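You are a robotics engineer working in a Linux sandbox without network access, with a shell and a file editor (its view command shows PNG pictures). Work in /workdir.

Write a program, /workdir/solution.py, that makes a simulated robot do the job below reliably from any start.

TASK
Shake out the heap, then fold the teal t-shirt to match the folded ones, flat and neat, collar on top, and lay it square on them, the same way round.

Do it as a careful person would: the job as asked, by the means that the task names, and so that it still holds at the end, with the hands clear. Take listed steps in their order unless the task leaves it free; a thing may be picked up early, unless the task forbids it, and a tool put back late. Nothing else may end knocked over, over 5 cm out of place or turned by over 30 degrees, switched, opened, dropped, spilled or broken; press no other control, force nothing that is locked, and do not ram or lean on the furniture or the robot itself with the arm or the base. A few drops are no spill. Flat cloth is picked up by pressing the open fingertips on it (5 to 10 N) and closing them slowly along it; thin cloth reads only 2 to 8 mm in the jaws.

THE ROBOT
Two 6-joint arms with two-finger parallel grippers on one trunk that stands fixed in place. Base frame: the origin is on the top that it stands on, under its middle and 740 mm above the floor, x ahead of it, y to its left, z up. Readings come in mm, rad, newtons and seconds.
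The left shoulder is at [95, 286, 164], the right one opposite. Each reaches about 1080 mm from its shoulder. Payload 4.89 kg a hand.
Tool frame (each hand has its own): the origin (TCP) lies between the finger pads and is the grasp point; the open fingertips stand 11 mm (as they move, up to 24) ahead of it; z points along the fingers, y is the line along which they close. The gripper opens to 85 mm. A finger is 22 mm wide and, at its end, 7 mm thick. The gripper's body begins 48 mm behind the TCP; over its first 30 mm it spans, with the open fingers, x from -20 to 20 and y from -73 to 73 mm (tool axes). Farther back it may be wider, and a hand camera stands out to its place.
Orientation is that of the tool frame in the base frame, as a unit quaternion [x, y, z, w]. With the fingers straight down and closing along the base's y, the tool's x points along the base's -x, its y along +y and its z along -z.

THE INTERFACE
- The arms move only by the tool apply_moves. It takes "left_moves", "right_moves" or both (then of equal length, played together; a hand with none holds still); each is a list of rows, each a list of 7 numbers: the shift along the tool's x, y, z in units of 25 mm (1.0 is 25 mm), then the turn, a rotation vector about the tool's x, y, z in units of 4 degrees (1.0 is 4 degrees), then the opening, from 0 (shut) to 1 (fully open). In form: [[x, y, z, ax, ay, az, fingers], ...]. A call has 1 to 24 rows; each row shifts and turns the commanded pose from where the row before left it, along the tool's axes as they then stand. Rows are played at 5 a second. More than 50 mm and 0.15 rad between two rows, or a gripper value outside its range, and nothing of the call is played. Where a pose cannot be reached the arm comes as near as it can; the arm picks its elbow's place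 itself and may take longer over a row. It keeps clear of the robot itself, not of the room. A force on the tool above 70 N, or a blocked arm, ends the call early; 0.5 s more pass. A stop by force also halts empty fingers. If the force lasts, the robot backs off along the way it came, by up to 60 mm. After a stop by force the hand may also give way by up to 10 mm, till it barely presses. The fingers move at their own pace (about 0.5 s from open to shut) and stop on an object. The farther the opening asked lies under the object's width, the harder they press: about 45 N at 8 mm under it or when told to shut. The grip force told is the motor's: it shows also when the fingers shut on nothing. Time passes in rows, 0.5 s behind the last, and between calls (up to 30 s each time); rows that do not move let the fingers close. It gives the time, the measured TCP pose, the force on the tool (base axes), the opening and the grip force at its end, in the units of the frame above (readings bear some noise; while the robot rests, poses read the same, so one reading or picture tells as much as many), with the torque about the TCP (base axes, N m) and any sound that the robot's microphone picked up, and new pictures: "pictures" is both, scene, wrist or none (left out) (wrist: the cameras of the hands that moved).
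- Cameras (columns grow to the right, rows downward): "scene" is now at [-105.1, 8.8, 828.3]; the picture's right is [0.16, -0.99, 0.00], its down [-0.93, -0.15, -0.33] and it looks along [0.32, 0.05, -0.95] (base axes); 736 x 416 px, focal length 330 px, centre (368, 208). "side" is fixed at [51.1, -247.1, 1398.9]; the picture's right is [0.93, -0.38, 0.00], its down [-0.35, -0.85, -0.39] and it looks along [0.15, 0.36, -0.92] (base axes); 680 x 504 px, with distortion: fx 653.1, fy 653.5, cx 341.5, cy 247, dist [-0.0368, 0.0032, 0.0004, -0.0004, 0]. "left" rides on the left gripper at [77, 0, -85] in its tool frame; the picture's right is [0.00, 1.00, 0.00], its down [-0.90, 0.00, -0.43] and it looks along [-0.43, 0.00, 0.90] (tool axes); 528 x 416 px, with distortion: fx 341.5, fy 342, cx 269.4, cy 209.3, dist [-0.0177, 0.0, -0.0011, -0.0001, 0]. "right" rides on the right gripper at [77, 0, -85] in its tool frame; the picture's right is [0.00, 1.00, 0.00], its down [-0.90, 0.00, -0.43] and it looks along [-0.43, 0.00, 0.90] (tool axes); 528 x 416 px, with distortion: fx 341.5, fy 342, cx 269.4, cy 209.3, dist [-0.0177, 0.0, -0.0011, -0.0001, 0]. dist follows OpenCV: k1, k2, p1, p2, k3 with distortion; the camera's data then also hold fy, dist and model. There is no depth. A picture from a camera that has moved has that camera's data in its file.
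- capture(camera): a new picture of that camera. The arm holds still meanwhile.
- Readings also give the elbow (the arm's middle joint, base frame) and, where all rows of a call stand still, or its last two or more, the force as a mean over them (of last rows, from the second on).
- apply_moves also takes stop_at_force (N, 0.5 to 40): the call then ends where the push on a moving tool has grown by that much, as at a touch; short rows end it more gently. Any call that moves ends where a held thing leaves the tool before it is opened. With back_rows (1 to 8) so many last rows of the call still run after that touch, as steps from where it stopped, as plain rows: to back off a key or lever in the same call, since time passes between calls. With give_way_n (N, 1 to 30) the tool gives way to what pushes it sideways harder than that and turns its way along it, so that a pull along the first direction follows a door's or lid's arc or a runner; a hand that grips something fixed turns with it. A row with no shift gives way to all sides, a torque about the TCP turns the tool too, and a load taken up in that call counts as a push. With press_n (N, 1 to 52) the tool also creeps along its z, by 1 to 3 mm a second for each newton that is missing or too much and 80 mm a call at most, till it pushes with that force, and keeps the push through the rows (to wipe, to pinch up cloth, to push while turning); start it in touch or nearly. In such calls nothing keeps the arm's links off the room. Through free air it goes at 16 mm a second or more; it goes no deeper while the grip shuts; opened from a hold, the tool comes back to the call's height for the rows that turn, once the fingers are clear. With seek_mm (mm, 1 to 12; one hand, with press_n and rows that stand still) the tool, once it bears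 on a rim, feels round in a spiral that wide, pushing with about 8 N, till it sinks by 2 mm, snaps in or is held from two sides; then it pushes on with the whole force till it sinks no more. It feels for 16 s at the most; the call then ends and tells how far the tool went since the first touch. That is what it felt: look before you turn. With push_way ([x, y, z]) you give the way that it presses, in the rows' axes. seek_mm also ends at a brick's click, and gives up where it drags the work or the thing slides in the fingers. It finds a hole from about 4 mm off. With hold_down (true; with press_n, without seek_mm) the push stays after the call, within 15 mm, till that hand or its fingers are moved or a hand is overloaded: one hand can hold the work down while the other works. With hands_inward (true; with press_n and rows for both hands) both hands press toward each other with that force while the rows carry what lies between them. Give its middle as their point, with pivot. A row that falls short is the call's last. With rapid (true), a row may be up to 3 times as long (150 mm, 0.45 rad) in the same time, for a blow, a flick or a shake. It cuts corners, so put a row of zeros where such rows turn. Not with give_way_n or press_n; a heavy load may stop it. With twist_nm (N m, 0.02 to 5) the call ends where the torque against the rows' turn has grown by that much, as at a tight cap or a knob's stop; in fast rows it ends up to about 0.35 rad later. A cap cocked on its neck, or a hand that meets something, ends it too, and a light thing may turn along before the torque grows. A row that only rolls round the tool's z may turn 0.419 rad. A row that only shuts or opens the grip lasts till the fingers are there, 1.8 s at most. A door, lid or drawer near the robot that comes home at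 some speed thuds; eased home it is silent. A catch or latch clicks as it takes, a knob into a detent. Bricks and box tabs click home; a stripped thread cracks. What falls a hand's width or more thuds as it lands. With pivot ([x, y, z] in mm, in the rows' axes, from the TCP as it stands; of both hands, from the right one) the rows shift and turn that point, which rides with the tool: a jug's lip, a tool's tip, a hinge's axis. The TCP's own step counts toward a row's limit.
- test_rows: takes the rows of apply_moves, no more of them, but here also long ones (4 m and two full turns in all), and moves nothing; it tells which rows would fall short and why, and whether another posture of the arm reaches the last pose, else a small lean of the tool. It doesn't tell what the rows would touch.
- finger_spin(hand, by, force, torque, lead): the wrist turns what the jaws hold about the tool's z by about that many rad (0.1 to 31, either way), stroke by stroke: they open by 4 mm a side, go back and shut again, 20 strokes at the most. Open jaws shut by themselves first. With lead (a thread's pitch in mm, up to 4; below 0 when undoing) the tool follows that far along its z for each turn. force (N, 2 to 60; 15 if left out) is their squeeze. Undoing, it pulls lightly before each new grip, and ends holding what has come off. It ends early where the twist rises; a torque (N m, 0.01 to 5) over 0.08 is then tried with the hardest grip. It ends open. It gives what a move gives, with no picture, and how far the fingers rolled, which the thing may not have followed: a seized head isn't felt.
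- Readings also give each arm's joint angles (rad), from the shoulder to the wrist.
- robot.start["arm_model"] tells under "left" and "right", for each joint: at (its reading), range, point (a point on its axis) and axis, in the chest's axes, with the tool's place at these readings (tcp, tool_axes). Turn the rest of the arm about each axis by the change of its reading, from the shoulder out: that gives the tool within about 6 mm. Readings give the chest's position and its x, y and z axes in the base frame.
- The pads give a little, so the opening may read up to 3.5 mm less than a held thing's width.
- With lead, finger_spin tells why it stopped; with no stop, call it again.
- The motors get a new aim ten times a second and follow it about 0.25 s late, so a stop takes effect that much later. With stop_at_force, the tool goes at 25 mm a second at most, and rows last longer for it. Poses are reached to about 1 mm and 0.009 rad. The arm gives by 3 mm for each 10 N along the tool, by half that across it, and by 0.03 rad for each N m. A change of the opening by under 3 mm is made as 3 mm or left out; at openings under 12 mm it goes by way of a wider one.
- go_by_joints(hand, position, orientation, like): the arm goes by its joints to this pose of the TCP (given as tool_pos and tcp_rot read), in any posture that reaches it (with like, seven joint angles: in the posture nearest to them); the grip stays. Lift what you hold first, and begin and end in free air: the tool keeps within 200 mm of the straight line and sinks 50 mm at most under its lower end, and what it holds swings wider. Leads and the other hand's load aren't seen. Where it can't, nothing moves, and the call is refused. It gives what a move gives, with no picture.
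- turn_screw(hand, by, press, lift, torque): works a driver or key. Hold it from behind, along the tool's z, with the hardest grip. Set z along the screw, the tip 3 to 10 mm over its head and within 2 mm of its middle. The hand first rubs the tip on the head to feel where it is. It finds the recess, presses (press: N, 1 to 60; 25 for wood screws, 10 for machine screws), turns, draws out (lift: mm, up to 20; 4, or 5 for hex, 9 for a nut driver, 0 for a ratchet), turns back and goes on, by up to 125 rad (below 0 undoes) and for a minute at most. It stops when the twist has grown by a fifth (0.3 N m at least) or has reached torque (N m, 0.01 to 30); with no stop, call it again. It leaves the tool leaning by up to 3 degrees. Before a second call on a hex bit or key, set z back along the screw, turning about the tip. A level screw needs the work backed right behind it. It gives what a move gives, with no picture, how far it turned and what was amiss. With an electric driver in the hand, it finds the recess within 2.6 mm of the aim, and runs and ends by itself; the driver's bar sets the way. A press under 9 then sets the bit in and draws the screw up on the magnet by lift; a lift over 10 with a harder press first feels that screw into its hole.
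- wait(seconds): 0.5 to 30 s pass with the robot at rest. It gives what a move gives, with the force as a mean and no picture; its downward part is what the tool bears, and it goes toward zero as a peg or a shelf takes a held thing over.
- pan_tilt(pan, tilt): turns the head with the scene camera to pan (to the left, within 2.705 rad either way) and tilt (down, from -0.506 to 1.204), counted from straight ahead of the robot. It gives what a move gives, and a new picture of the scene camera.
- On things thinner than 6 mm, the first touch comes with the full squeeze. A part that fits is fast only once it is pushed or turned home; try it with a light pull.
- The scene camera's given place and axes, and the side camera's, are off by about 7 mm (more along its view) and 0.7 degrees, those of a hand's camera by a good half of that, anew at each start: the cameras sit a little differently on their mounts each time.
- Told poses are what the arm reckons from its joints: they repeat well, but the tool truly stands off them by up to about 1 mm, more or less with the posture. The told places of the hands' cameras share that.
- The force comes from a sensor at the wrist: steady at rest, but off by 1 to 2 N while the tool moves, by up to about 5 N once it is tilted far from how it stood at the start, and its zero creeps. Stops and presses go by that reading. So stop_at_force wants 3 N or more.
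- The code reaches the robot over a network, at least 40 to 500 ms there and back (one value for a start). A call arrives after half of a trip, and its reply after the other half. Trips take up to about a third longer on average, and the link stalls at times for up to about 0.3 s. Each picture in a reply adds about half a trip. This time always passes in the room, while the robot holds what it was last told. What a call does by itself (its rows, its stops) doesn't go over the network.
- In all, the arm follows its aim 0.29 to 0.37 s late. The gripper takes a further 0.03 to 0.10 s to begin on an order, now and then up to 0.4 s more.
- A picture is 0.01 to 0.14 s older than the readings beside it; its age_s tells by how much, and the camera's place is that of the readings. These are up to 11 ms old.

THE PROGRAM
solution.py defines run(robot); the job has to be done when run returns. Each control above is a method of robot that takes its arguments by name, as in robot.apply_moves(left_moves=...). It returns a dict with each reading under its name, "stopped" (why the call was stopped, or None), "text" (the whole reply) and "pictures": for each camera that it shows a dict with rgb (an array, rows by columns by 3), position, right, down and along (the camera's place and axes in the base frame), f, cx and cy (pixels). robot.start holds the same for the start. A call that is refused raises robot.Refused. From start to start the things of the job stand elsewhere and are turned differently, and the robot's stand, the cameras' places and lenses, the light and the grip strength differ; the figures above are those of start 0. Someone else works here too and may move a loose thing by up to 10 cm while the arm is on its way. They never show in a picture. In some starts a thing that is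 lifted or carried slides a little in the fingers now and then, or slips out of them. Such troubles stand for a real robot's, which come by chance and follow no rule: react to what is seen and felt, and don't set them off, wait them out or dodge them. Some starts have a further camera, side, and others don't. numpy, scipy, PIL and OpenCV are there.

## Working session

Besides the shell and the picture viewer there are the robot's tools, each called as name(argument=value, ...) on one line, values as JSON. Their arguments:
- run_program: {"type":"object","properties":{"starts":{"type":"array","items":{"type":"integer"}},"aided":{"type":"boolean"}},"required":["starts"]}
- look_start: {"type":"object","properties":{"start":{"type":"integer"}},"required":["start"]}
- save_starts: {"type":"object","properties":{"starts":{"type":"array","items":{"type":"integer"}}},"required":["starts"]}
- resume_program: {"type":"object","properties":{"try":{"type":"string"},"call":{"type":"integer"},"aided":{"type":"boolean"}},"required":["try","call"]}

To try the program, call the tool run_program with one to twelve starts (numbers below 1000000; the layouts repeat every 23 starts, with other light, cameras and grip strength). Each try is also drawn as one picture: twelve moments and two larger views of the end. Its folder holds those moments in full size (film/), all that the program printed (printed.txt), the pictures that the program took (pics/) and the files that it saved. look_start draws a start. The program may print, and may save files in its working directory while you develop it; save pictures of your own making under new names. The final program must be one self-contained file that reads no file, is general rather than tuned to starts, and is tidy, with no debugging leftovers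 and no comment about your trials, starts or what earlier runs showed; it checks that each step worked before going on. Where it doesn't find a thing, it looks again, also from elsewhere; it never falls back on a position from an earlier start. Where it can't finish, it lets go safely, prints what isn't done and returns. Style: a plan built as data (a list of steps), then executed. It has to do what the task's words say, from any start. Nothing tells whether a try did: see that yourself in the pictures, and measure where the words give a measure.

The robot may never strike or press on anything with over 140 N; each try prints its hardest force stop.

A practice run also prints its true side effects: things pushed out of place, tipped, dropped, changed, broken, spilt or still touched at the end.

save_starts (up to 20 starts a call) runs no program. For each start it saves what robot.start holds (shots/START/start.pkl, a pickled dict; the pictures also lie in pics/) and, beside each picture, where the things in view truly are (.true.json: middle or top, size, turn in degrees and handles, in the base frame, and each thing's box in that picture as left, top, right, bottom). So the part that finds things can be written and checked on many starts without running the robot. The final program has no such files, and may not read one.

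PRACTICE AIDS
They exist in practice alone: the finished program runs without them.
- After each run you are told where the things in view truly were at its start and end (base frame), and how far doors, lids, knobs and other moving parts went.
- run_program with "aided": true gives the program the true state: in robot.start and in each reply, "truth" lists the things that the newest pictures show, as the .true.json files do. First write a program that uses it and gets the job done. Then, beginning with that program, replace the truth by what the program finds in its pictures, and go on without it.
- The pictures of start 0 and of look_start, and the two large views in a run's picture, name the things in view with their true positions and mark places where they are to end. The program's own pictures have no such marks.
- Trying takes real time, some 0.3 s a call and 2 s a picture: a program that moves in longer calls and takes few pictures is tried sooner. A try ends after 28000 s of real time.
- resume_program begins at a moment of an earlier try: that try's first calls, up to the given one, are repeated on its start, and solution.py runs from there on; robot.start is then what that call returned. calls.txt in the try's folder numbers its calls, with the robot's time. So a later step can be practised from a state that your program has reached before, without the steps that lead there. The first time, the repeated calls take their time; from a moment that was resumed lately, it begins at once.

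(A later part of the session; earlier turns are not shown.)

```bash
cd /workdir; wc -l src/*; cat src/a_kin.py src/b_move.py
```

```text
  170 src/a_kin.py
  185 src/b_move.py
  171 src/c_hold.py
  199 src/d_see.py
   42 src/e_shape.py
   85 src/g_site.py
   80 src/h_cloth.py
  370 src/i_ways.py
  559 src/j_job.py
 1861 total
import collections
import contextlib
import itertools

import cv2
import numpy as np
from scipy import ndimage, optimize
from scipy.spatial.transform import Rotation

# ---------------------------------------------------------------- geometry

HANDS = ("left", "right")
OTHER = {"left": "right", "right": "left"}
SIDE = {"left": 1.0, "right": -1.0}
UP = np.array([0.0, 0.0, 1.0])


def unit(v):
    v = np.asarray(v, float)
    return v / np.maximum(np.linalg.norm(v, axis=-1, keepdims=True), 1e-9)


def norm(v):
    return np.linalg.norm(v, axis=-1)


def heading(angle):
    return np.array([np.cos(angle), np.sin(angle)])


def bearing(v):
    return float(np.arctan2(v[1], v[0]))


def perp(v):
    return np.array([-v[1], v[0]])


def wrap(angle):
    return (angle + np.pi) % (2 * np.pi) - np.pi


def at(xy, z):
    return np.array([xy[0], xy[1], z], float)


def spin(vector):
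    return Rotation.from_rotvec(vector).as_matrix()


def fingers_down(yaw, lean=0.0, toward=0.0):
    """Tool axes with the camera on the side opposite to yaw, the fingers leaning toward a bearing."""
    upright = spin(UP * yaw) @ np.diag([-1.0, 1.0, -1.0])
    return spin(lean * np.array([np.sin(toward), -np.cos(toward), 0.0])) @ upright


# ---------------------------------------------------------------- the arms' model

UPPER_ARM, FOREARM, WRIST_OFFSET, WRIST_LINK, TOOL_LENGTH = 425.0, 392.0, 134.0, 100.0, 242.0
SHOULDER = {hand: np.array([60.0, 420.0 * SIDE[hand], 164.0]) for hand in HANDS}
JOINT_LOW = np.array([-2.82, -1.52, 0.035, -1.01, -2.82, -2.91])
JOINT_HIGH = np.array([2.82, 1.81, 2.83, 4.62, 2.82, 2.91])
LINK_RADII = np.array([68, 62, 52, 62, 45, 46, 46, 46, 36, 24, 33], float)
WARY_RADII = LINK_RADII + 8 + 30 * np.isin(np.arange(11), (1, 2))
MAST = (np.array([[0, 0, 0], [40, 0, 165], [0, 0, 170], [-130, -30, 830]], float),
        np.array([[0, 0, 160], [-70, 0, 165], [-120, 0, 780], [-130, 30, 830]], float),
        np.array([42, 36, 24, 65], float))


def arm_plane(hand, yaw):
    zero = np.zeros_like(yaw)
    ahead = np.stack([np.cos(yaw), np.sin(yaw), zero], -1)
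    return ahead, SIDE[hand] * np.stack([np.sin(yaw), -np.cos(yaw), zero], -1)


def forward(hand, q):
    """Tool places, tool axes and link capsules for rows of six joint angles."""
    q = np.atleast_2d(q)
    ahead, inward = arm_plane(hand, -SIDE[hand] * q[:, 0])

    def tilted(angle):
        return np.sin(angle)[:, None] * ahead + np.cos(angle)[:, None] * UP

    base = SHOULDER[hand] + 0 * ahead
    elbow = base + UPPER_ARM * tilted(q[:, 1])
    wrist1 = elbow + FOREARM * tilted(q[:, 1] + q[:, 2])
    pitch = q[:, 1] + q[:, 2] - q[:, 3]
    link = tilted(pitch + np.pi / 2)
    wrist2 = wrist1 + WRIST_OFFSET * inward
    wrist3 = wrist2 + WRIST_LINK * link
    z = -np.sin(q[:, 4:5]) * tilted(pitch) + np.cos(q[:, 4:5]) * inward
    roll = -SIDE[hand] * q[:, 5:6]
    x = -np.cos(roll) * link - np.sin(roll) * np.cross(z, link)
    y = np.cross(z, x)
    tcp = wrist3 + TOOL_LENGTH * z
    ends = [(base * [1, 1, 0], base + 30 * UP), (base, base + 150 * inward),
            (base + 138 * inward, elbow + 138 * inward), (elbow + 153 * inward, elbow + 7 * inward),
            (elbow + 7 * inward, wrist1 + 7 * inward), (wrist1 - 10 * inward, wrist2),
            (wrist2 - 15 * link, wrist3), (wrist3 - 15 * z, tcp - 115 * z),
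            (tcp - 45 * y - 58 * z, tcp + 45 * y - 58 * z), (tcp + 30 * x - 120 * z, tcp + 78 * x - 90 * z),
            (tcp - 50 * z, tcp + 8 * z)]
    links = (np.stack([a for a, _ in ends], 1), np.stack([b for _, b in ends], 1), LINK_RADII)
    return tcp, np.stack([x, y, z], -1), links


def inverse(hand, places, axes):
    """Joint angles (elbow up, wrist unflipped) for tool poses; NaN where out of reach."""
    places, axes = np.reshape(places, (-1, 3)), np.reshape(axes, (-1, 3, 3))
    side, z = SIDE[hand], axes[:, :, 2]
    w = places - TOOL_LENGTH * z - SHOULDER[hand]
    with np.errstate(invalid="ignore"):
        yaw = np.arctan2(w[:, 1], w[:, 0]) + side * np.arcsin(WRIST_OFFSET / norm(w[:, :2]))
        ahead, inward = arm_plane(hand, yaw)
        swing = np.arccos(np.clip((z * inward).sum(1), -1, 1))
        pitch = np.arctan2(-(z * ahead).sum(1), -z[:, 2])
        link = np.cos(pitch)[:, None] * ahead - np.sin(pitch)[:, None] * UP
        out = (w * ahead).sum(1) - WRIST_LINK * np.cos(pitch)
        high = w[:, 2] + WRIST_LINK * np.sin(pitch)
        elbow = np.arccos((out ** 2 + high ** 2 - UPPER_ARM ** 2 - FOREARM ** 2) / (2 * UPPER_ARM * FOREARM))
        lift = np.arctan2(out, high) - np.arctan2(FOREARM * np.sin(elbow), UPPER_ARM + FOREARM * np.cos(elbow))
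        x = axes[:, :, 0]
        roll = np.arctan2(-(x * np.cross(z, link)).sum(1), -(x * link).sum(1))
    return np.stack([-side * yaw, lift, elbow, lift + elbow - pitch, swing, -side * roll], 1)


def links_at(hand, q):
    return forward(hand, np.nan_to_num(q))[2]


def part(links, index):
    return links[0][..., index, :], links[1][..., index, :], links[2][index]


def gap(first, second):
    """Least distance between two sets of capsules, for each row of poses."""
    p, d1 = first[0][..., :, None, :], (first[1] - first[0])[..., :, None, :]
    q, d2 = second[0][..., None, :, :], (second[1] - second[0])[..., None, :, :]
    r = p - q

    def dot(u, v):
        return np.einsum("...i,...i->...", u, v)

    a, e, b, c, f = dot(d1, d1) + 1e-6, dot(d2, d2) + 1e-6, dot(d1, d2), dot(d1, r), dot(d2, r)
    s = np.clip((b * f - c * e) / np.maximum(a * e - b * b, 1e-6), 0, 1)
    t = np.clip((b * s + f) / e, 0, 1)
    s = np.clip((b * t - c) / a, 0, 1)
    apart = norm(r + s[..., None] * d1 - t[..., None] * d2) - first[2][:, None] - second[2][None, :]
    return apart.min((-1, -2))


def own_room(hand, q):
    """Room (mm) that an arm has to the mast, itself, the table and its joints' ends; below 0 it has none."""
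    q = np.atleast_2d(q)
    valid = np.isfinite(q).all(1)
    q = np.where(valid[:, None], q, 0.0)
    links = links_at(hand, q)
    lowest = np.minimum(links[0][:, 3:10, 2], links[1][:, 3:10, 2]) - LINK_RADII[3:10]
    joints = np.minimum(q - JOINT_LOW, JOINT_HIGH - q).min(1)
    wrist_out = ((links[1][:, 6] - SHOULDER[hand]) * arm_plane(hand, -SIDE[hand] * q[:, 0])[0]).sum(1)
    room = np.min([gap(part(links, slice(2, 11)), MAST) - 6,
                   gap(part(links, slice(5, 11)), part(links, slice(0, 3))) - 14,
                   gap(part(links, slice(8, 11)), part(links, slice(4, 5))),
                   lowest[:, :4].min(1) - 50, lowest[:, 4:].min(1) + 30, wrist_out - 60,
                   400 * (joints - 0.04), 300 * (q[:, 2] - 0.25), 200 * (np.sin(q[:, 4]) - 0.25)], 0)
    return np.where(valid, room, -1e3)


def room_between(first, second):
    """Room (mm) between the links of the two arms, less the margin that the robot keeps."""
    return gap((*first[:2], WARY_RADII), (*second[:2], WARY_RADII))


# ---------------------------------------------------------------- moving

ROW_MM, ROW_RAD, ROWS_A_CALL = 48.0, 0.145, 24
LEAST_ROOM = 8.0


class Trouble(Exception):
    """A step did not work out; the plan goes on from what is seen then."""


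def blend(start, end, shares):
    """Poses on the straight way between two poses."""
    turn = Rotation.from_matrix(start[1].T @ end[1]).as_rotvec()
    shares = np.asarray(shares, float)[:, None]
    return start[0] + shares * (end[0] - start[0]), start[1] @ spin(shares * turn)


def steps_of(track):
    places, axes = track
    turns = Rotation.from_matrix(np.swapaxes(axes[:-1], 1, 2) @ axes[1:]).as_rotvec()
    return np.einsum("nji,nj->ni", axes[:-1], np.diff(places, axis=0)), turns


def through(poses, samples=12):
    """A finely sampled track through poses, straight from each to the next."""
    shares = np.arange(1, samples + 1) / samples
    legs = [blend(a, b, shares) for a, b in zip(poses, poses[1:])]
    return (np.concatenate([[poses[0][0]]] + [leg[0] for leg in legs]),
            np.concatenate([[poses[0][1]]] + [leg[1] for leg in legs]))


def paced(tracks, row_mm, row_rad):
    """The tracks cut into rows that take each hand no faster than asked."""
    effort = 1e-6
    for track in tracks.values():
        shifts, turns = steps_of(track)
        effort = np.maximum(effort, np.maximum(norm(shifts) / row_mm, norm(turns) / row_rad))
    time = np.concatenate([[0], np.cumsum(effort)])
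    marks = np.interp(np.linspace(0, time[-1], int(np.ceil(time[-1])) + 1), time, np.arange(len(time)))
    index = np.minimum(marks.astype(int), len(time) - 2)
    share = (marks - index)[:, None]
    result = {}
    for hand, (places, axes) in tracks.items():
        turns = steps_of((places, axes))[1][index]
        result[hand] = (places[index] + share * (places[index + 1] - places[index]), axes[index] @ spin(share * turns))
    return result


class Arms:
    """Both arms: readings, checked moves and pictures."""

    def __init__(self, robot):
        self.robot, self.now = robot, robot.start
        self.opening = {hand: 0.0 if self.width(hand) < 20 else min(1.0, self.width(hand) / 85) for hand in HANDS}
        self.dice = np.random.default_rng(0)
        self.keep_off = None

    def place(self, hand):
        return np.array(self.now[hand + "_tool_pos"], float)

    def axes(self, hand):
        return Rotation.from_quat(self.now[hand + "_tcp_rot"]).as_matrix()

    def pose(self, hand):
        return self.place(hand), self.axes(hand)

    def joints(self, hand):
        return np.delete(np.array(self.now[hand + "_joint angles"], float), 2)

    def width(self, hand):
        return self.now[hand + "_width"]

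    def force(self, hand):
        return np.array(self.now[hand + "_ft_force"], float)

    def call(self, control, **arguments):
        try:
            self.now = {**self.now, **getattr(self.robot, control)(**arguments)}
        except self.robot.Refused as refusal:
            raise Trouble(f"{control} was refused: {refusal}")
        return self.now

    def picture(self, camera):
        return self.call("capture", camera=camera)["pictures"][camera]

    def room(self, joint_tracks):
        """Least room along joint tracks; an arm without one stands still."""
        q = {hand: np.atleast_2d(joint_tracks.get(hand, self.joints(hand))) for hand in HANDS}
        room = room_between(*(links_at(hand, q[hand]) for hand in HANDS))
        for hand, track in joint_tracks.items():
            room = np.minimum(room, own_room(hand, track))
            if len(q[hand]) > 1 and not np.abs(np.diff(q[hand], axis=0)).max() < 2.0:
                return -1e3
        if len(room) > 2 and room[0] > -100:
            room = room + max(0.0, 2 * LEAST_ROOM - room[0]) * np.linspace(1, 0, len(room))
        return float(room.min())

    def track_room(self, tracks):
        return self.room({hand: inverse(hand, *track) for hand, track in tracks.items()})

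    def play(self, tracks, opening=None, speed=240.0, rest=0, **options):
        """Plays tracks that begin at the hands' present poses, at a speed in mm a second."""
        pace = speed / 5
        self.opening.update(opening or {})
        if pace > ROW_MM:
            options["rapid"] = True
        for _ in range(7):
            tracks, rows = paced(tracks, pace, ROW_RAD * max(1.0, pace / ROW_MM)), {}
            for hand, track in tracks.items():
                shifts, turns = steps_of(track)
                steps = np.vstack([np.hstack([shifts / 25, np.degrees(turns) / 4]), np.zeros((rest, 6))])[:ROWS_A_CALL]
                rows[hand] = np.hstack([steps, np.full((len(steps), 1), self.opening[hand])])
            stopped = self.send(rows, **options)
            if stopped and "stop_at_force" not in options:
                raise Trouble(stopped)
            misses = np.max([norm(places - self.place(hand)) + 50 * norm(axes - self.axes(hand)).max(1)
                             for hand, (places, axes) in tracks.items()], 0)
            if stopped or misses[-1] < (6 if len(misses) > ROWS_A_CALL + 1 else 15):
                return
            reached = int(np.argmin(misses))
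            if reached == 0 or misses[reached] > 45:
                break
            onward = min(reached + (1 if reached == ROWS_A_CALL else 2), len(misses) - 1)
            tracks = self.lines({hand: list(zip(*track))[onward:] for hand, track in tracks.items()})
        raise Trouble("an arm fell short")

    def send(self, rows, **options):
        self.call("apply_moves", **{hand + "_moves": np.asarray(rows[hand], float).tolist() for hand in rows}, **options)
        self.opening.update({hand: float(rows[hand][-1][6]) for hand in rows})
        return self.now["stopped"]

    def lines(self, ways):
        return {hand: through([self.pose(hand)] + list(poses)) for hand, poses in ways.items()}

    def go(self, ways, **options):
        """Takes each hand straight through its list of poses."""
        tracks = self.lines(ways)
        if self.track_room(tracks) < -8:
            raise Trouble("no room for the arms on this way")
        self.play(tracks, **options)

    def shift(self, offsets, **options):
        self.go({hand: [(self.place(hand) + offset, self.axes(hand))] for hand, offset in offsets.items()}, **options)

    def grip(self, openings, rows=1, **options):
        return self.send({hand: [[0] * 6 + [opening]] * rows for hand, opening in openings.items()}, **options)

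    def free_way(self, goals, floor, keep_off=None):
        """Joint tracks to the goal poses, with the tools above a floor and clear of the capsules keep_off."""
        ends = {hand: (self.joints(hand), inverse(hand, *goal)[0]) for hand, goal in goals.items()}
        if not all(np.isfinite(end).all() for _, end in ends.values()):
            raise Trouble("a pose is out of reach")
        share = np.linspace(0, 1, 25)[:, None]
        best = (-1e9, None)
        for attempt in range(600):
            tracks, room = {}, 1e3
            for hand, (start, end) in ends.items():
                reach = min(attempt, 60) / 60 * np.array([0.7, 0.5, 0.6, 0.6, 0.5, 0.0])
                timing = share ** np.exp(self.dice.normal() * min(attempt, 20) / 40)
                tracks[hand] = start + timing * (end - start) + np.sin(np.pi * share) * self.dice.normal(size=6) * reach
                places, _, links = forward(hand, tracks[hand])
                limit = np.minimum(floor, np.minimum(places[0, 2] + norm(places[:, :2] - places[0, :2]),
                                                     places[-1, 2] + norm(places[:, :2] - places[-1, :2])))
                room = min(room, (places[:, 2] - limit).min() + 32)
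                if keep_off is not None:
                    off = gap(part(links, slice(3, 11)), keep_off)
                    room = min(room, off.min() + max(0.0, 25 - min(off[0], off[-1])))
            if room > best[0]:
                room = min(room, self.room(tracks))
            if room > best[0]:
                best = (room, tracks)
            if best[0] > 20 - attempt / 5 and best[0] > 0:
                return best[1]
        raise Trouble("no free way for the arms")

    def travel(self, goals, floor=120.0, keep_off=None, speed=500.0, **options):
        """Takes the hands to poses by a free way in joint space."""
        tracks = {}
        for hand, q in self.free_way(goals, floor, keep_off or self.keep_off).items():
            places, axes, _ = forward(hand, q)
            places[0], axes[0] = self.pose(hand)
            tracks[hand] = (places, axes)
        self.play(tracks, speed=speed, **options)
```

```bash
cd /workdir; cat src/c_hold.py src/d_see.py
```

```text
# ---------------------------------------------------------------- ways of the fingertips
# A way is a list of stations. A station's lean is a level vector that points where the fingers point;
# its length is their angle from the plumb line. Its load is the capsules of hanging cloth that the arm
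# should not brush. None in a way stands for the hand as it is.

Station = collections.namedtuple("Station", "tip yaw lean pinch load", defaults=((0.0, 0.0), False, None))
Choices = collections.namedtuple("Choices", "places axes starts ends offsets costs joints")

TIP_AHEAD, OPEN_TIP_AHEAD, HOVER = 22.0, 11.0, 40.0
ASIDE = {hand: (at((230, 770 * SIDE[hand]), 330), fingers_down(0.9 * SIDE[hand])) for hand in HANDS}
REST = {hand: (at((500, 470 * SIDE[hand]), 300), fingers_down(0.0)) for hand in HANDS}
DONE = {hand: (at((510, 190 * SIDE[hand]), 320), fingers_down(0.0)) for hand in HANDS}
PARKED = {hand: inverse(hand, *ASIDE[hand])[0] for hand in HANDS}
LEANS = [[0.0, 0.0]] + [size * heading(k * np.pi / 4) for size in (0.18, 0.36, 0.58, 0.8) for k in range(8)]
FREEDOM = np.array([[*lean, twist] for twist in (0.0, 0.55, -0.55) for lean in LEANS])
FINGER_CORNERS = np.array([[x, side * y, z] for x in (-11, 11) for side in (-1, 1) for y, z in ((24, TIP_AHEAD), (64, -40))])
PINCH_LEANS = np.array([0.0, 0.15, -0.15, 0.3, -0.3, 0.45, -0.45, 0.6, -0.6, 0.72, -0.72])


def leaning(yaws, leans):
    """Tool axes for yaws and leans."""
    return spin(np.c_[leans[:, 1], -leans[:, 0], 0 * yaws]) @ spin(np.outer(yaws, UP)) @ fingers_down(0.0)


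def yaw_of(axes):
    swing = np.cross(axes[:, 2], -UP)
    upright = spin(unit(swing) * np.arctan2(norm(swing), -axes[2, 2])) @ axes
    return bearing(-upright[:, 0])


def shortfall(room):
    return np.maximum(0, 28 - room) / 25 + 100 * (room < LEAST_ROOM)


def standing(hand, q):
    """The one choice of a hand that stays as it is."""
    places, axes, links = forward(hand, q)
    return Choices(places, axes, links[0], links[1], np.zeros((1, 3)), np.zeros(1), np.atleast_2d(q))


def choices(hand, station, keep_off, rival):
    """The poses near a station, best first.

    A pinch may lean only along the fingers' width, so that both touch. rival is the other hand's place."""
    tip, yaw, lean, pinch, load = station
    offsets = np.outer(PINCH_LEANS, [*heading(yaw), 0]) if pinch else FREEDOM
    axes = leaning(yaw + offsets[:, 2], lean + offsets[:, :2])
    places = tip - TIP_AHEAD * axes[:, :, 2]
    lifts = np.maximum(0, 2 - places[:, 2] - (axes[:, 2] @ FINGER_CORNERS.T).min(1))
    places[:, 2] += lifts
    q = inverse(hand, places, axes)
    links, room = links_at(hand, q), own_room(hand, q)
    if pinch:
        room = np.minimum(room, own_room(hand, inverse(hand, places + HOVER * UP, axes)))
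    if keep_off is not None:
        room = np.minimum(room, gap(part(links, slice(3, 10)), keep_off) + 15)
    costs = (1.0 if tip[2] < 90 else 0.4) * norm(offsets) + lifts / 30 + shortfall(room) + 100 * (norm(lean + offsets[:, :2]) > 1.02)
    if load is not None:
        costs += np.clip(32 - gap(part(links, slice(0, 5)), load), 0, 90) / 18 + abs(offsets[:, :2] @ heading(yaw)) + abs(offsets[:, 2])
    crowding = np.maximum(0, 260 - norm(links[1][:, 5:8, :2] - rival[:2]).min(1)) / 120
    order = np.argsort(costs + crowding)
    order = order[costs[order] < 100]
    return Choices(*(field[order] for field in (places, axes, links[0], links[1], offsets, costs, np.nan_to_num(q))))


def way_choices(hand, way, turn, other_way, keep_off, idle):
    """The choices at each station of a way with its yaws turned, or None where one has none."""
    found, waiting = [], forward(OTHER[hand], idle[OTHER[hand]])[0][0]
    for station, other in zip(way, other_way):
        found.append(choices(hand, station._replace(yaw=station.yaw + turn), keep_off, other.tip if other else waiting)
                     if station else standing(hand, idle[hand]))
        if not len(found[-1].costs):
            return None
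    return found


def best_poses(found, idle, kept):
    """The cheapest run through the first choices of one or both hands, as its cost and each hand's poses."""
    count = len(next(iter(found.values())))
    runs = [[Choices(*(field[:kept] for field in options)) for options in found.get(hand, [standing(hand, idle[hand])] * count)]
            for hand in HANDS]
    total, sources = 0.0, []
    for k, (left, right) in enumerate(zip(*runs)):
        if k:
            left_step, right_step = (0.5 * norm(run[k].offsets[:, None] - run[k - 1].offsets)
                                     + 100 * (norm(run[k].joints[:, None] - run[k - 1].joints) > 3) for run in runs)
            left_sums = left_step[:, :, None] + total
            right_sums = left_sums.min(1)[:, None] + right_step
            sources.append((left_sums.argmin(1), right_sums.argmin(2)))
            total = right_sums.min(2)
        apart = room_between((left.starts[:, None], left.ends[:, None]), (right.starts, right.ends))
        total = total + left.costs[:, None] + right.costs + shortfall(apart) * (len(left.costs) * len(right.costs) > 1)
        if total.min() >= 100:
            return 100.0, None
    picks = [np.unravel_index(np.argmin(total), total.shape)]
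    for left_source, right_source in reversed(sources):
        picks.insert(0, (left_source[picks[0][0], right_source[picks[0]]], right_source[picks[0]]))
    return float(total.min()), {hand: [(options.places[pick[k]], options.axes[pick[k]]) for options, pick in zip(runs[k], picks)]
                                for k, hand in enumerate(HANDS) if hand in found}


def passable(poses, idle):
    """Whether the arms have room all along the straight legs between their poses."""
    q = {hand: inverse(hand, *through(stops, 5))[1:] for hand, stops in poses.items()}
    return (all(own_room(hand, track).min() > 2 and np.abs(np.diff(track, axis=0)).max() < 2 for hand, track in q.items())
            and room_between(*(links_at(hand, q.get(hand, idle[hand])) for hand in HANDS)).min() > 2)


def plan_ways(ways, turns=None, hands=None, keep_off=None, idle=PARKED):
    """Shares out one or two ways among the hands; returns the cost and each hand's poses (None where nothing fits).

    turns lists for each way the changes of its yaw that would do as well; idle holds the arms' joints as they stand."""
    trials = []
    for order in [hands] if hands else itertools.permutations(HANDS, len(ways)):
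        options = []
        for k, (hand, way) in enumerate(zip(order, ways)):
            other_way = ways[1 - k] if len(ways) == 2 else [None] * len(way)
            options.append([])
            for turn, flip in itertools.product(turns[k] if turns else (0.0,), (0.0, np.pi) if way[0] and way[0].pinch else (0.0,)):
                found = way_choices(hand, way, turn + flip, other_way, keep_off, idle)
                if found:
                    options[-1].append((0.4 * abs(wrap(2 * turn)), sum(station.costs.min() for station in found), found))
            if not options[-1]:
                break
        for pair in itertools.product(*options):
            trials.append((sum(extra + least for extra, least, _ in pair), sum(extra for extra, _, _ in pair),
                           {hand: found for hand, (_, _, found) in zip(order, pair)}))
    trials.sort(key=lambda trial: trial[0])
    best = (100.0, None)
    for kept, count in ((16, 20), (44, 6)):
        for least, extra, found in trials[:count]:
            if least < best[0] - 0.2:
                cost, poses = best_poses(found, idle, kept)
                if cost + extra < best[0] and passable(poses, idle):
                    best = (cost + extra, poses)
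        if best[1]:
            break
    return best


def legs(poses, first=None, last=None):
    return {hand: stops[first:last] for hand, stops in poses.items()}


class Hands(Arms):
    """Moves told by where the fingertips go."""

    def tip(self, hand):
        return self.place(hand) + TIP_AHEAD * self.axes(hand)[:, 2]

    def yaw(self, hand):
        return yaw_of(self.axes(hand))

    def postures(self):
        return {hand: self.joints(hand) for hand in HANDS}

    def unwind(self):
        """Takes an arm that has slipped into another posture back into the one that all ways are planned for."""
        for hand in HANDS:
            for place, axes in (REST[hand], ASIDE[hand]):
                if not norm(inverse(hand, *self.pose(hand))[0] - self.joints(hand)) < 0.3:
                    with contextlib.suppress(Trouble):
                        self.call("go_by_joints", hand=hand, position=place.tolist(), orientation=Rotation.from_matrix(axes).as_quat().tolist(),
                                  like=np.insert(inverse(hand, place, axes)[0], 2, 0.0).tolist())

    def onward(self, hands, ways, turns=(0.0,)):
        """Poses that take the hands from where they are along their ways, or None."""
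        _, poses = plan_ways([[None, *way] for way in ways], [turns] * len(ways), hands, self.keep_off, self.postures())
        return poses and legs(poses, 1)


# ---------------------------------------------------------------- seeing

CELL = 2.0
GRID_X, GRID_Y = np.arange(-300.0, 1000.0, CELL), np.arange(-800.0, 800.0, CELL)
GRID = np.stack(np.meshgrid(GRID_X, GRID_Y, indexing="ij"), -1)
CORNER = GRID[0, 0]


def project(camera, points):
    """Pixels of points in the base frame; far outside the picture for what the camera cannot see."""
    offset = np.asarray(points, float) - camera["position"]
    depth = offset @ np.asarray(camera["along"])
    x, y = (offset @ np.asarray(camera[axis]) / np.maximum(depth, 1.0) for axis in ("right", "down"))
    k1, k2, p1, p2, k3 = camera.get("dist", [0.0] * 5)
    r2 = x * x + y * y
    radial = 1 + r2 * (k1 + r2 * (k2 + r2 * k3))
    pixels = np.stack([camera["f"] * (x * radial + 2 * p1 * x * y + p2 * (r2 + 2 * x * x)) + camera["cx"],
                       camera.get("fy", camera["f"]) * (y * radial + p1 * (r2 + 2 * y * y) + 2 * p2 * x * y)
                       + camera["cy"]], -1)
    return np.where(((depth < 1) | (r2 > 4))[..., None], -1e4, pixels)


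def colours(rgb):
    """Masks of teal cloth, purple print and wood, by ratios that brightness does not change."""
    smooth = cv2.GaussianBlur(rgb.astype(np.float32), (0, 0), 0.8) + 6
    green, blue = np.log(smooth[..., 1] / smooth[..., 0]), np.log(smooth[..., 2] / smooth[..., 1])
    return ((green > 0.14) & (green - 1.3 * blue > 0.27), (blue > 0.28) & (green < -0.05),
            (green < -0.1) & (blue < -0.2) & (blue < green + 0.12))


def disc(radius):
    return cv2.getStructuringElement(cv2.MORPH_ELLIPSE, (2 * int(round(radius / CELL)) + 1,) * 2)


def grown(mask, radius):
    change = cv2.dilate if radius > 0 else cv2.erode
    return change(mask.astype(np.uint8), disc(abs(radius))) > 0


def area(mask):
    return float(mask.sum()) * CELL ** 2


def blobs(mask):
    """The connected parts of a mask, largest first."""
    count, labels, stats, _ = cv2.connectedComponentsWithStats(mask.astype(np.uint8), connectivity=4)
    return [labels == 1 + k for k in np.argsort(-stats[1:, cv2.CC_STAT_AREA])[:6]]


def sample(grid, points):
    cells = (np.asarray(points, float)[..., :2] - CORNER) / CELL
    return ndimage.map_coordinates(np.asarray(grid, np.float32), np.moveaxis(np.atleast_2d(cells), -1, 0), order=1,
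                                   mode="nearest").reshape(cells.shape[:-1])


def filled(polygon):
    cells = np.round((np.asarray(polygon) - CORNER)[:, ::-1] / CELL * 8).astype(np.int32)
    return cv2.fillPoly(np.zeros(GRID.shape[:2], np.uint8), [cells], 1, shift=3) > 0


def depth_in(mask):
    """Signed distance to a mask's edge, positive inside."""
    inside, outside = (cv2.distanceTransform(m.astype(np.uint8), cv2.DIST_L2, 5) for m in (mask, ~mask))
    return CELL * np.where(mask, inside - 0.5, 0.5 - outside)


def resampled(line, step):
    run = np.concatenate([[0], np.cumsum(norm(np.diff(line, axis=0)))])
    marks = np.linspace(0, run[-1], max(2, int(round(run[-1] / step)) + 1))
    return np.stack([np.interp(marks, run, line[:, k]) for k in range(2)], 1)


def outline(mask, step=CELL):
    """The outer edge of a mask, counter-clockwise seen from above, in even steps."""
    found = max(cv2.findContours(mask.astype(np.uint8), cv2.RETR_EXTERNAL, cv2.CHAIN_APPROX_NONE)[0], key=len)
    line = ndimage.gaussian_filter1d(found[:, 0, ::-1] * CELL + CORNER, 1.2, axis=0, mode="wrap")
    if (line[:, 0] * np.roll(line[:, 1], -1) - line[:, 1] * np.roll(line[:, 0], -1)).sum() < 0:
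        line = line[::-1]
    return resampled(np.vstack([line, line[:1]]), step)[:-1]


def robot_cover(arms, name, camera):
    """The pixels of a picture that the robot itself may hide."""
    cover = np.zeros(camera["rgb"].shape[:2], np.uint8)
    bodies = [part(MAST, slice(0, 3))]
    for hand in HANDS:
        links = part(links_at(hand, arms.joints(hand)), slice(0, 7 if hand == name else 10))
        bodies.append((links[0][0], links[1][0], links[2]))
        for side in (-1, 1):
            inner = arms.width(hand) / 2 - 1
            finger = [(x * half, side * y, z) for x in (-1, 1) for half, z, reach in ((12, 25 - inner / 3.2, 12), (16, -55, 34))
                      for y in (inner, inner + reach)]
            pixels = project(camera, arms.place(hand) + np.array(finger) @ arms.axes(hand).T)
            if (pixels > -1e4).all():
                cv2.fillConvexPoly(cover, cv2.convexHull(pixels.astype(np.int32)), 1)
    for starts, ends, radii in bodies:
        for start, end, radius in zip(starts, ends, radii):
            balls = np.linspace(start, end, int(norm(end - start) / 12) + 2)
            depths = (balls - camera["position"]) @ np.asarray(camera["along"])
            for pixel, depth, far in zip(project(camera, balls), depths, norm(balls - camera["position"])):
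                if pixel[0] > -1e4 and far > 2.2 * radius + 60:
                    cv2.circle(cover, tuple(int(v) for v in pixel), int(camera["f"] * (radius + 2) * far / depth ** 2), 1, -1)
    return cover


class View:
    """A picture laid onto a level plane."""

    def __init__(self, camera, cover, height):
        self.camera, self.cover, self.height = camera, cover, height
        self.eye = np.asarray(camera["position"], float)
        pixels = project(camera, np.dstack([GRID, np.full(GRID.shape[:2], height)])).astype(np.float32)
        self.rgb = cv2.remap(camera["rgb"], pixels, None, cv2.INTER_LINEAR)
        self.seen = cv2.remap(1 - cover, pixels, None, cv2.INTER_NEAREST) > 0
        self.teal, self.purple, self.wood = (mask & self.seen for mask in colours(self.rgb))

    def level(self, height):
        return View(self.camera, self.cover, height)

    def hide(self, points):
        """Takes what lies behind the body with these corner points as not seen."""
        cast = self.eye + (points - self.eye) * ((self.eye[2] - self.height) / (self.eye[2] - points[:, 2]))[:, None]
        self.seen = self.seen & ~filled(cv2.convexHull(cast[:, :2].astype(np.float32))[:, 0])
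        self.teal, self.purple, self.wood = (mask & self.seen for mask in (self.teal, self.purple, self.wood))
        return self

    def add(self, other):
        """Fills in from another view what this one does not show."""
        for name in ("teal", "purple", "wood", "seen"):
            setattr(self, name, np.where(self.seen, getattr(self, name), getattr(other, name)))


class Eyes(Hands):
    """Looks at places on the table with the cameras."""

    def __init__(self, robot):
        super().__init__(robot)
        self.mounts = {}
        for hand in HANDS:
            camera, (place, axes) = robot.start["pictures"][hand], self.pose(hand)
            self.mounts[hand] = {**camera, "position": axes.T @ (camera["position"] - place),
                                 **{axis: axes.T @ camera[axis] for axis in ("right", "down", "along")}}

    def view(self, name, height=4.0):
        camera = self.picture(name)
        return View(camera, robot_cover(self, name, camera), height)

    def head_view(self, target, height=4.0):
        toward = np.asarray(target, float) - self.robot.start["pictures"]["scene"]["position"]
        tilt = min(1.2, np.arctan2(-toward[2], norm(toward[:2])))
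        camera = self.call("pan_tilt", pan=0.5 * bearing(toward), tilt=float(tilt))["pictures"]["scene"]
        return View(camera, robot_cover(self, "scene", camera), height)

    def lookouts(self, hand, points, other_q, keep_off):
        """Poses from which a hand's camera sees the points past the arms, and their costs."""
        mount, count = self.mounts[hand], 2500
        middle = (points.min(0) + points.max(0)) / 2
        eyes = middle + self.dice.uniform([-130, -130, 300], [130, 130, 680], (count, 3))
        along = unit(middle + self.dice.uniform(-150, 150, (count, 3)) * [1, 1, 0] - eyes)
        right = unit(np.cross(along, np.c_[heading(self.dice.uniform(-np.pi, np.pi, count)).T, np.zeros(count)]))
        axes = np.stack([right, np.cross(along, right), along], -1) @ np.array([mount[k] for k in ("right", "down", "along")])
        axes = Rotation.from_matrix(axes).as_matrix()
        places = eyes - axes @ mount["position"]
        u, v = np.moveaxis(project(mount, (points - places[:, None]) @ axes), -1, 0)
        rows, columns = mount["rgb"].shape[:2]
        tip_u, tip_v = project(mount, [13, 38, 14])
        hidden = (v > tip_v - 6) & (abs(u - mount["cx"]) > tip_u - mount["cx"] - 6)
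        cost = 20 * (hidden | (u < 6) | (v < 6) | (u > columns - 6) | (v > rows - 6)).mean(1)
        cost += (eyes[:, 2] - middle[2]) / 500 + 3 * norm((eyes - middle)[:, :2]) / (eyes[:, 2] - middle[2])
        best = np.argsort(cost)[:400]
        places, axes, eyes, cost = places[best], axes[best], eyes[best], cost[best]
        q = inverse(hand, places, axes)
        links, others = links_at(hand, q), links_at(OTHER[hand], other_q)
        room = np.minimum(own_room(hand, q), room_between(links, others))
        if keep_off is not None:
            room = np.minimum(room, gap(part(links, slice(3, 11)), keep_off))
        cost += shortfall(room) + 0.08 * np.nan_to_num(norm(q - self.joints(hand)))
        for point in points:
            ray = (eyes[:, None], point[None, None], np.zeros(1))
            cost += 20 / len(points) * (np.min([gap(ray, part(links, slice(0, 7))), gap(ray, others), gap(ray, MAST)], 0) < 0)
        return places, axes, cost

    def look(self, points, height=4.0, hands=HANDS, keep_off=None):
        """A view of points on the table from above, by one of the given hands; these end open."""
        points, options = np.c_[points, np.full(len(points), height)], []
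        for hand in hands:
            resting = {OTHER[hand]: REST[OTHER[hand]]} if OTHER[hand] in hands else {}
            other_q = inverse(OTHER[hand], *REST[OTHER[hand]]) if resting else self.joints(OTHER[hand])
            places, axes, cost = self.lookouts(hand, points, other_q, keep_off or self.keep_off)
            options += [(cost[k], hand, {hand: (places[k], axes[k]), **resting}) for k in np.argsort(cost)[:4]]
        for _, hand, goals in sorted(options, key=lambda option: option[0]):
            try:
                self.travel(goals, keep_off=keep_off, opening=dict.fromkeys(hands, 1.0), rest=1)
                return self.view(hand, height)
            except Trouble:
                continue
        raise Trouble("no place to look from")
```

```bash
cd /workdir; cat src/e_shape.py src/g_site.py
```

```text
# ---------------------------------------------------------------- the shirt's shape

# Half of the flat shirt's edge as (along, across) in mm, from the back of the neck to the hem.
HALF_EDGE = np.array([[218, 0], [222, 30], [234, 52], [214, 100], [194, 147], [174, 190], [122, 262],
                      [42, 213], [48, 173], [-100, 172], [-240, 171], [-240, 0]], float)
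EDGE = np.vstack([HALF_EDGE, HALF_EDGE[-2:0:-1] * [1, -1]])


class Frame:
    """A place and a direction on the table; its points are (along, across)."""

    def __init__(self, origin, angle):
        self.origin, self.angle = np.asarray(origin, float)[:2], float(angle)
        self.axes = np.array([heading(angle), perp(heading(angle))])

    def __call__(self, points):
        return self.origin + np.asarray(points, float) @ self.axes

    def local(self, points):
        return (np.asarray(points, float)[..., :2] - self.origin) @ self.axes.T


def fit_edge(depth, model, frame, scale=8.0):
    """The frame near the given one that puts the model's points on a mask's edge, and their misses."""
    def misses(guess):
        return sample(depth, Frame(guess[:2], guess[2] / 200)(model))

    best = optimize.least_squares(misses, [*frame.origin, 200 * frame.angle], loss="cauchy", f_scale=scale,
                                  diff_step=None, x_scale=10.0, max_nfev=40)
    return Frame(best.x[:2], best.x[2] / 200), best.fun


def fit_box(line, frame):
    """The rectangle that an outline follows, as its frame and half sizes, and how far each point lies outside it."""
    def misses(guess):
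        return (abs(Frame(guess[:2], guess[2] / 200).local(line)) - guess[3:]).max(1)

    low, high = np.percentile(frame.local(line), [8, 92], axis=0)
    best = optimize.least_squares(misses, [*frame((low + high) / 2), 200 * frame.angle, *(high - low) / 2], loss="soft_l1", f_scale=4.0)
    return Frame(best.x[:2], best.x[2] / 200), best.x[3:], best.fun


# ---------------------------------------------------------------- the table and the pile

PILE_HALF, PILE_TOP = np.array([122.0, 107.0]), 50.0
BOARD_HALF = np.array([150.0, 128.0])
PRINT_AT, COLLAR_AT = 35.0, -105.0
CORNERS = np.array([[1, 1], [-1, 1], [-1, -1], [1, -1]], float)


def rim(half, step=40.0):
    return resampled(CORNERS[[0, 1, 2, 3, 0]] * half, step)[:-1]


def solid(view):
    """Cloth with its print, without specks."""
    return grown(grown(ndimage.binary_fill_holes(grown(view.teal | view.purple, 4)), -8), 4)


def find_table(view):
    """Signed distance to the edge of the wooden top that the robot stands on."""
    near = view.wood & (norm(GRID) < 330)
    if area(near) < 2e4:
        raise Trouble("the table is not seen")
    ratios = np.diff(np.log(cv2.GaussianBlur(view.rgb.astype(np.float32), (0, 0), 1.5) + 6), axis=-1)
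    like = grown(grown(view.seen & (norm(ratios - np.median(ratios[near], axis=0)) < 0.13), -5), 5)
    top = max(blobs(like | grown(solid(view), 20)), key=lambda blob: area(blob & near))
    return depth_in(filled(cv2.boxPoints(cv2.minAreaRect(GRID[top & like].astype(np.float32)))))


def find_pile(view):
    """The frame of the pile, its first axis from the collar to the fold, or None."""
    cloth, best = solid(view), (0.7, None)
    inside = np.vstack([rim(PILE_HALF - 18), rim(PILE_HALF / 2)])
    inner, outer = cloth + 0.6 * ~view.seen, (view.seen & ~cloth) + 0.6 * ~view.seen
    for mark in blobs(grown(grown(view.purple, 5), -5)):
        for angle in np.radians(np.arange(0, 360, 4)) if area(mark) > 1500 else ():
            frame = Frame(GRID[mark].mean(0) - PRINT_AT * heading(angle), angle)
            score = sample(inner, frame(inside)).mean() * sample(outer, frame(rim(PILE_HALF + 24))).mean()
            if score > best[0]:
                best = (score, frame)
    return best[1]


def hull(mask):
    return filled(cv2.convexHull(GRID[mask].astype(np.float32))[:, 0])


def measure_pile(view):
    """The pile's frame from a close view, or None."""
    rough = find_pile(view)
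    if rough is None:
        return None
    cloth = blobs(solid(view) & filled(rough(CORNERS * (PILE_HALF + 20))))[0]
    frame, misses = fit_edge(depth_in(hull(cloth)), rim(PILE_HALF - 3, 8.0), rough)
    return frame if np.median(np.abs(misses)) < 8 else None


POSTS = np.array([[0, 0], [40, 0], SHOULDER["left"][:2], SHOULDER["right"][:2]])
POST_RADII = np.array([42.0, 30.0, 70.0, 70.0])


class Site:
    """The table with what stands on it, as distances from each of its points."""

    def __init__(self, table, pile):
        self.table, self.pile = table, pile
        self.posts = (norm(GRID[:, :, None] - POSTS) - POST_RADII).min(-1)
        self.board = -depth_in(filled(pile(CORNERS * BOARD_HALF)))
        self.free = np.min([table, self.posts, self.board], 0)
        self.pile_box = np.array([at(corner, z) for corner in pile(CORNERS * (PILE_HALF + 9)) for z in (8, PILE_TOP)])
        rods = [[at(pile([end, across]), 15) for across in (-70, 0, 70)] for end in (-85, 85)]
        self.pile_rods = (np.array(rods[0]), np.array(rods[1]), np.full(3, 42.0))

    def bears(self, origin):
        """Whether the board could stand at another origin."""
        edge = Frame(origin, self.pile.angle)(rim(BOARD_HALF, 25))
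        return sample(self.table, edge).min() > -25 and sample(self.posts, edge).min() > min(20, sample(self.posts, self.pile(rim(BOARD_HALF, 25))).min() - 8)

    def pinch_turns(self, point, yaw, turns=(0.0,)):
        """Those turns of a pinch with which both fingers come down on the free table."""
        return [turn for turn in turns if sample(self.free, point + np.outer([-25, 25], perp(heading(yaw + turn)))).min() > 8]

    def plan(self, ways, turns=None, hands=None, idle=PARKED):
        return plan_ways(ways, turns, hands, self.pile_rods, idle)
```

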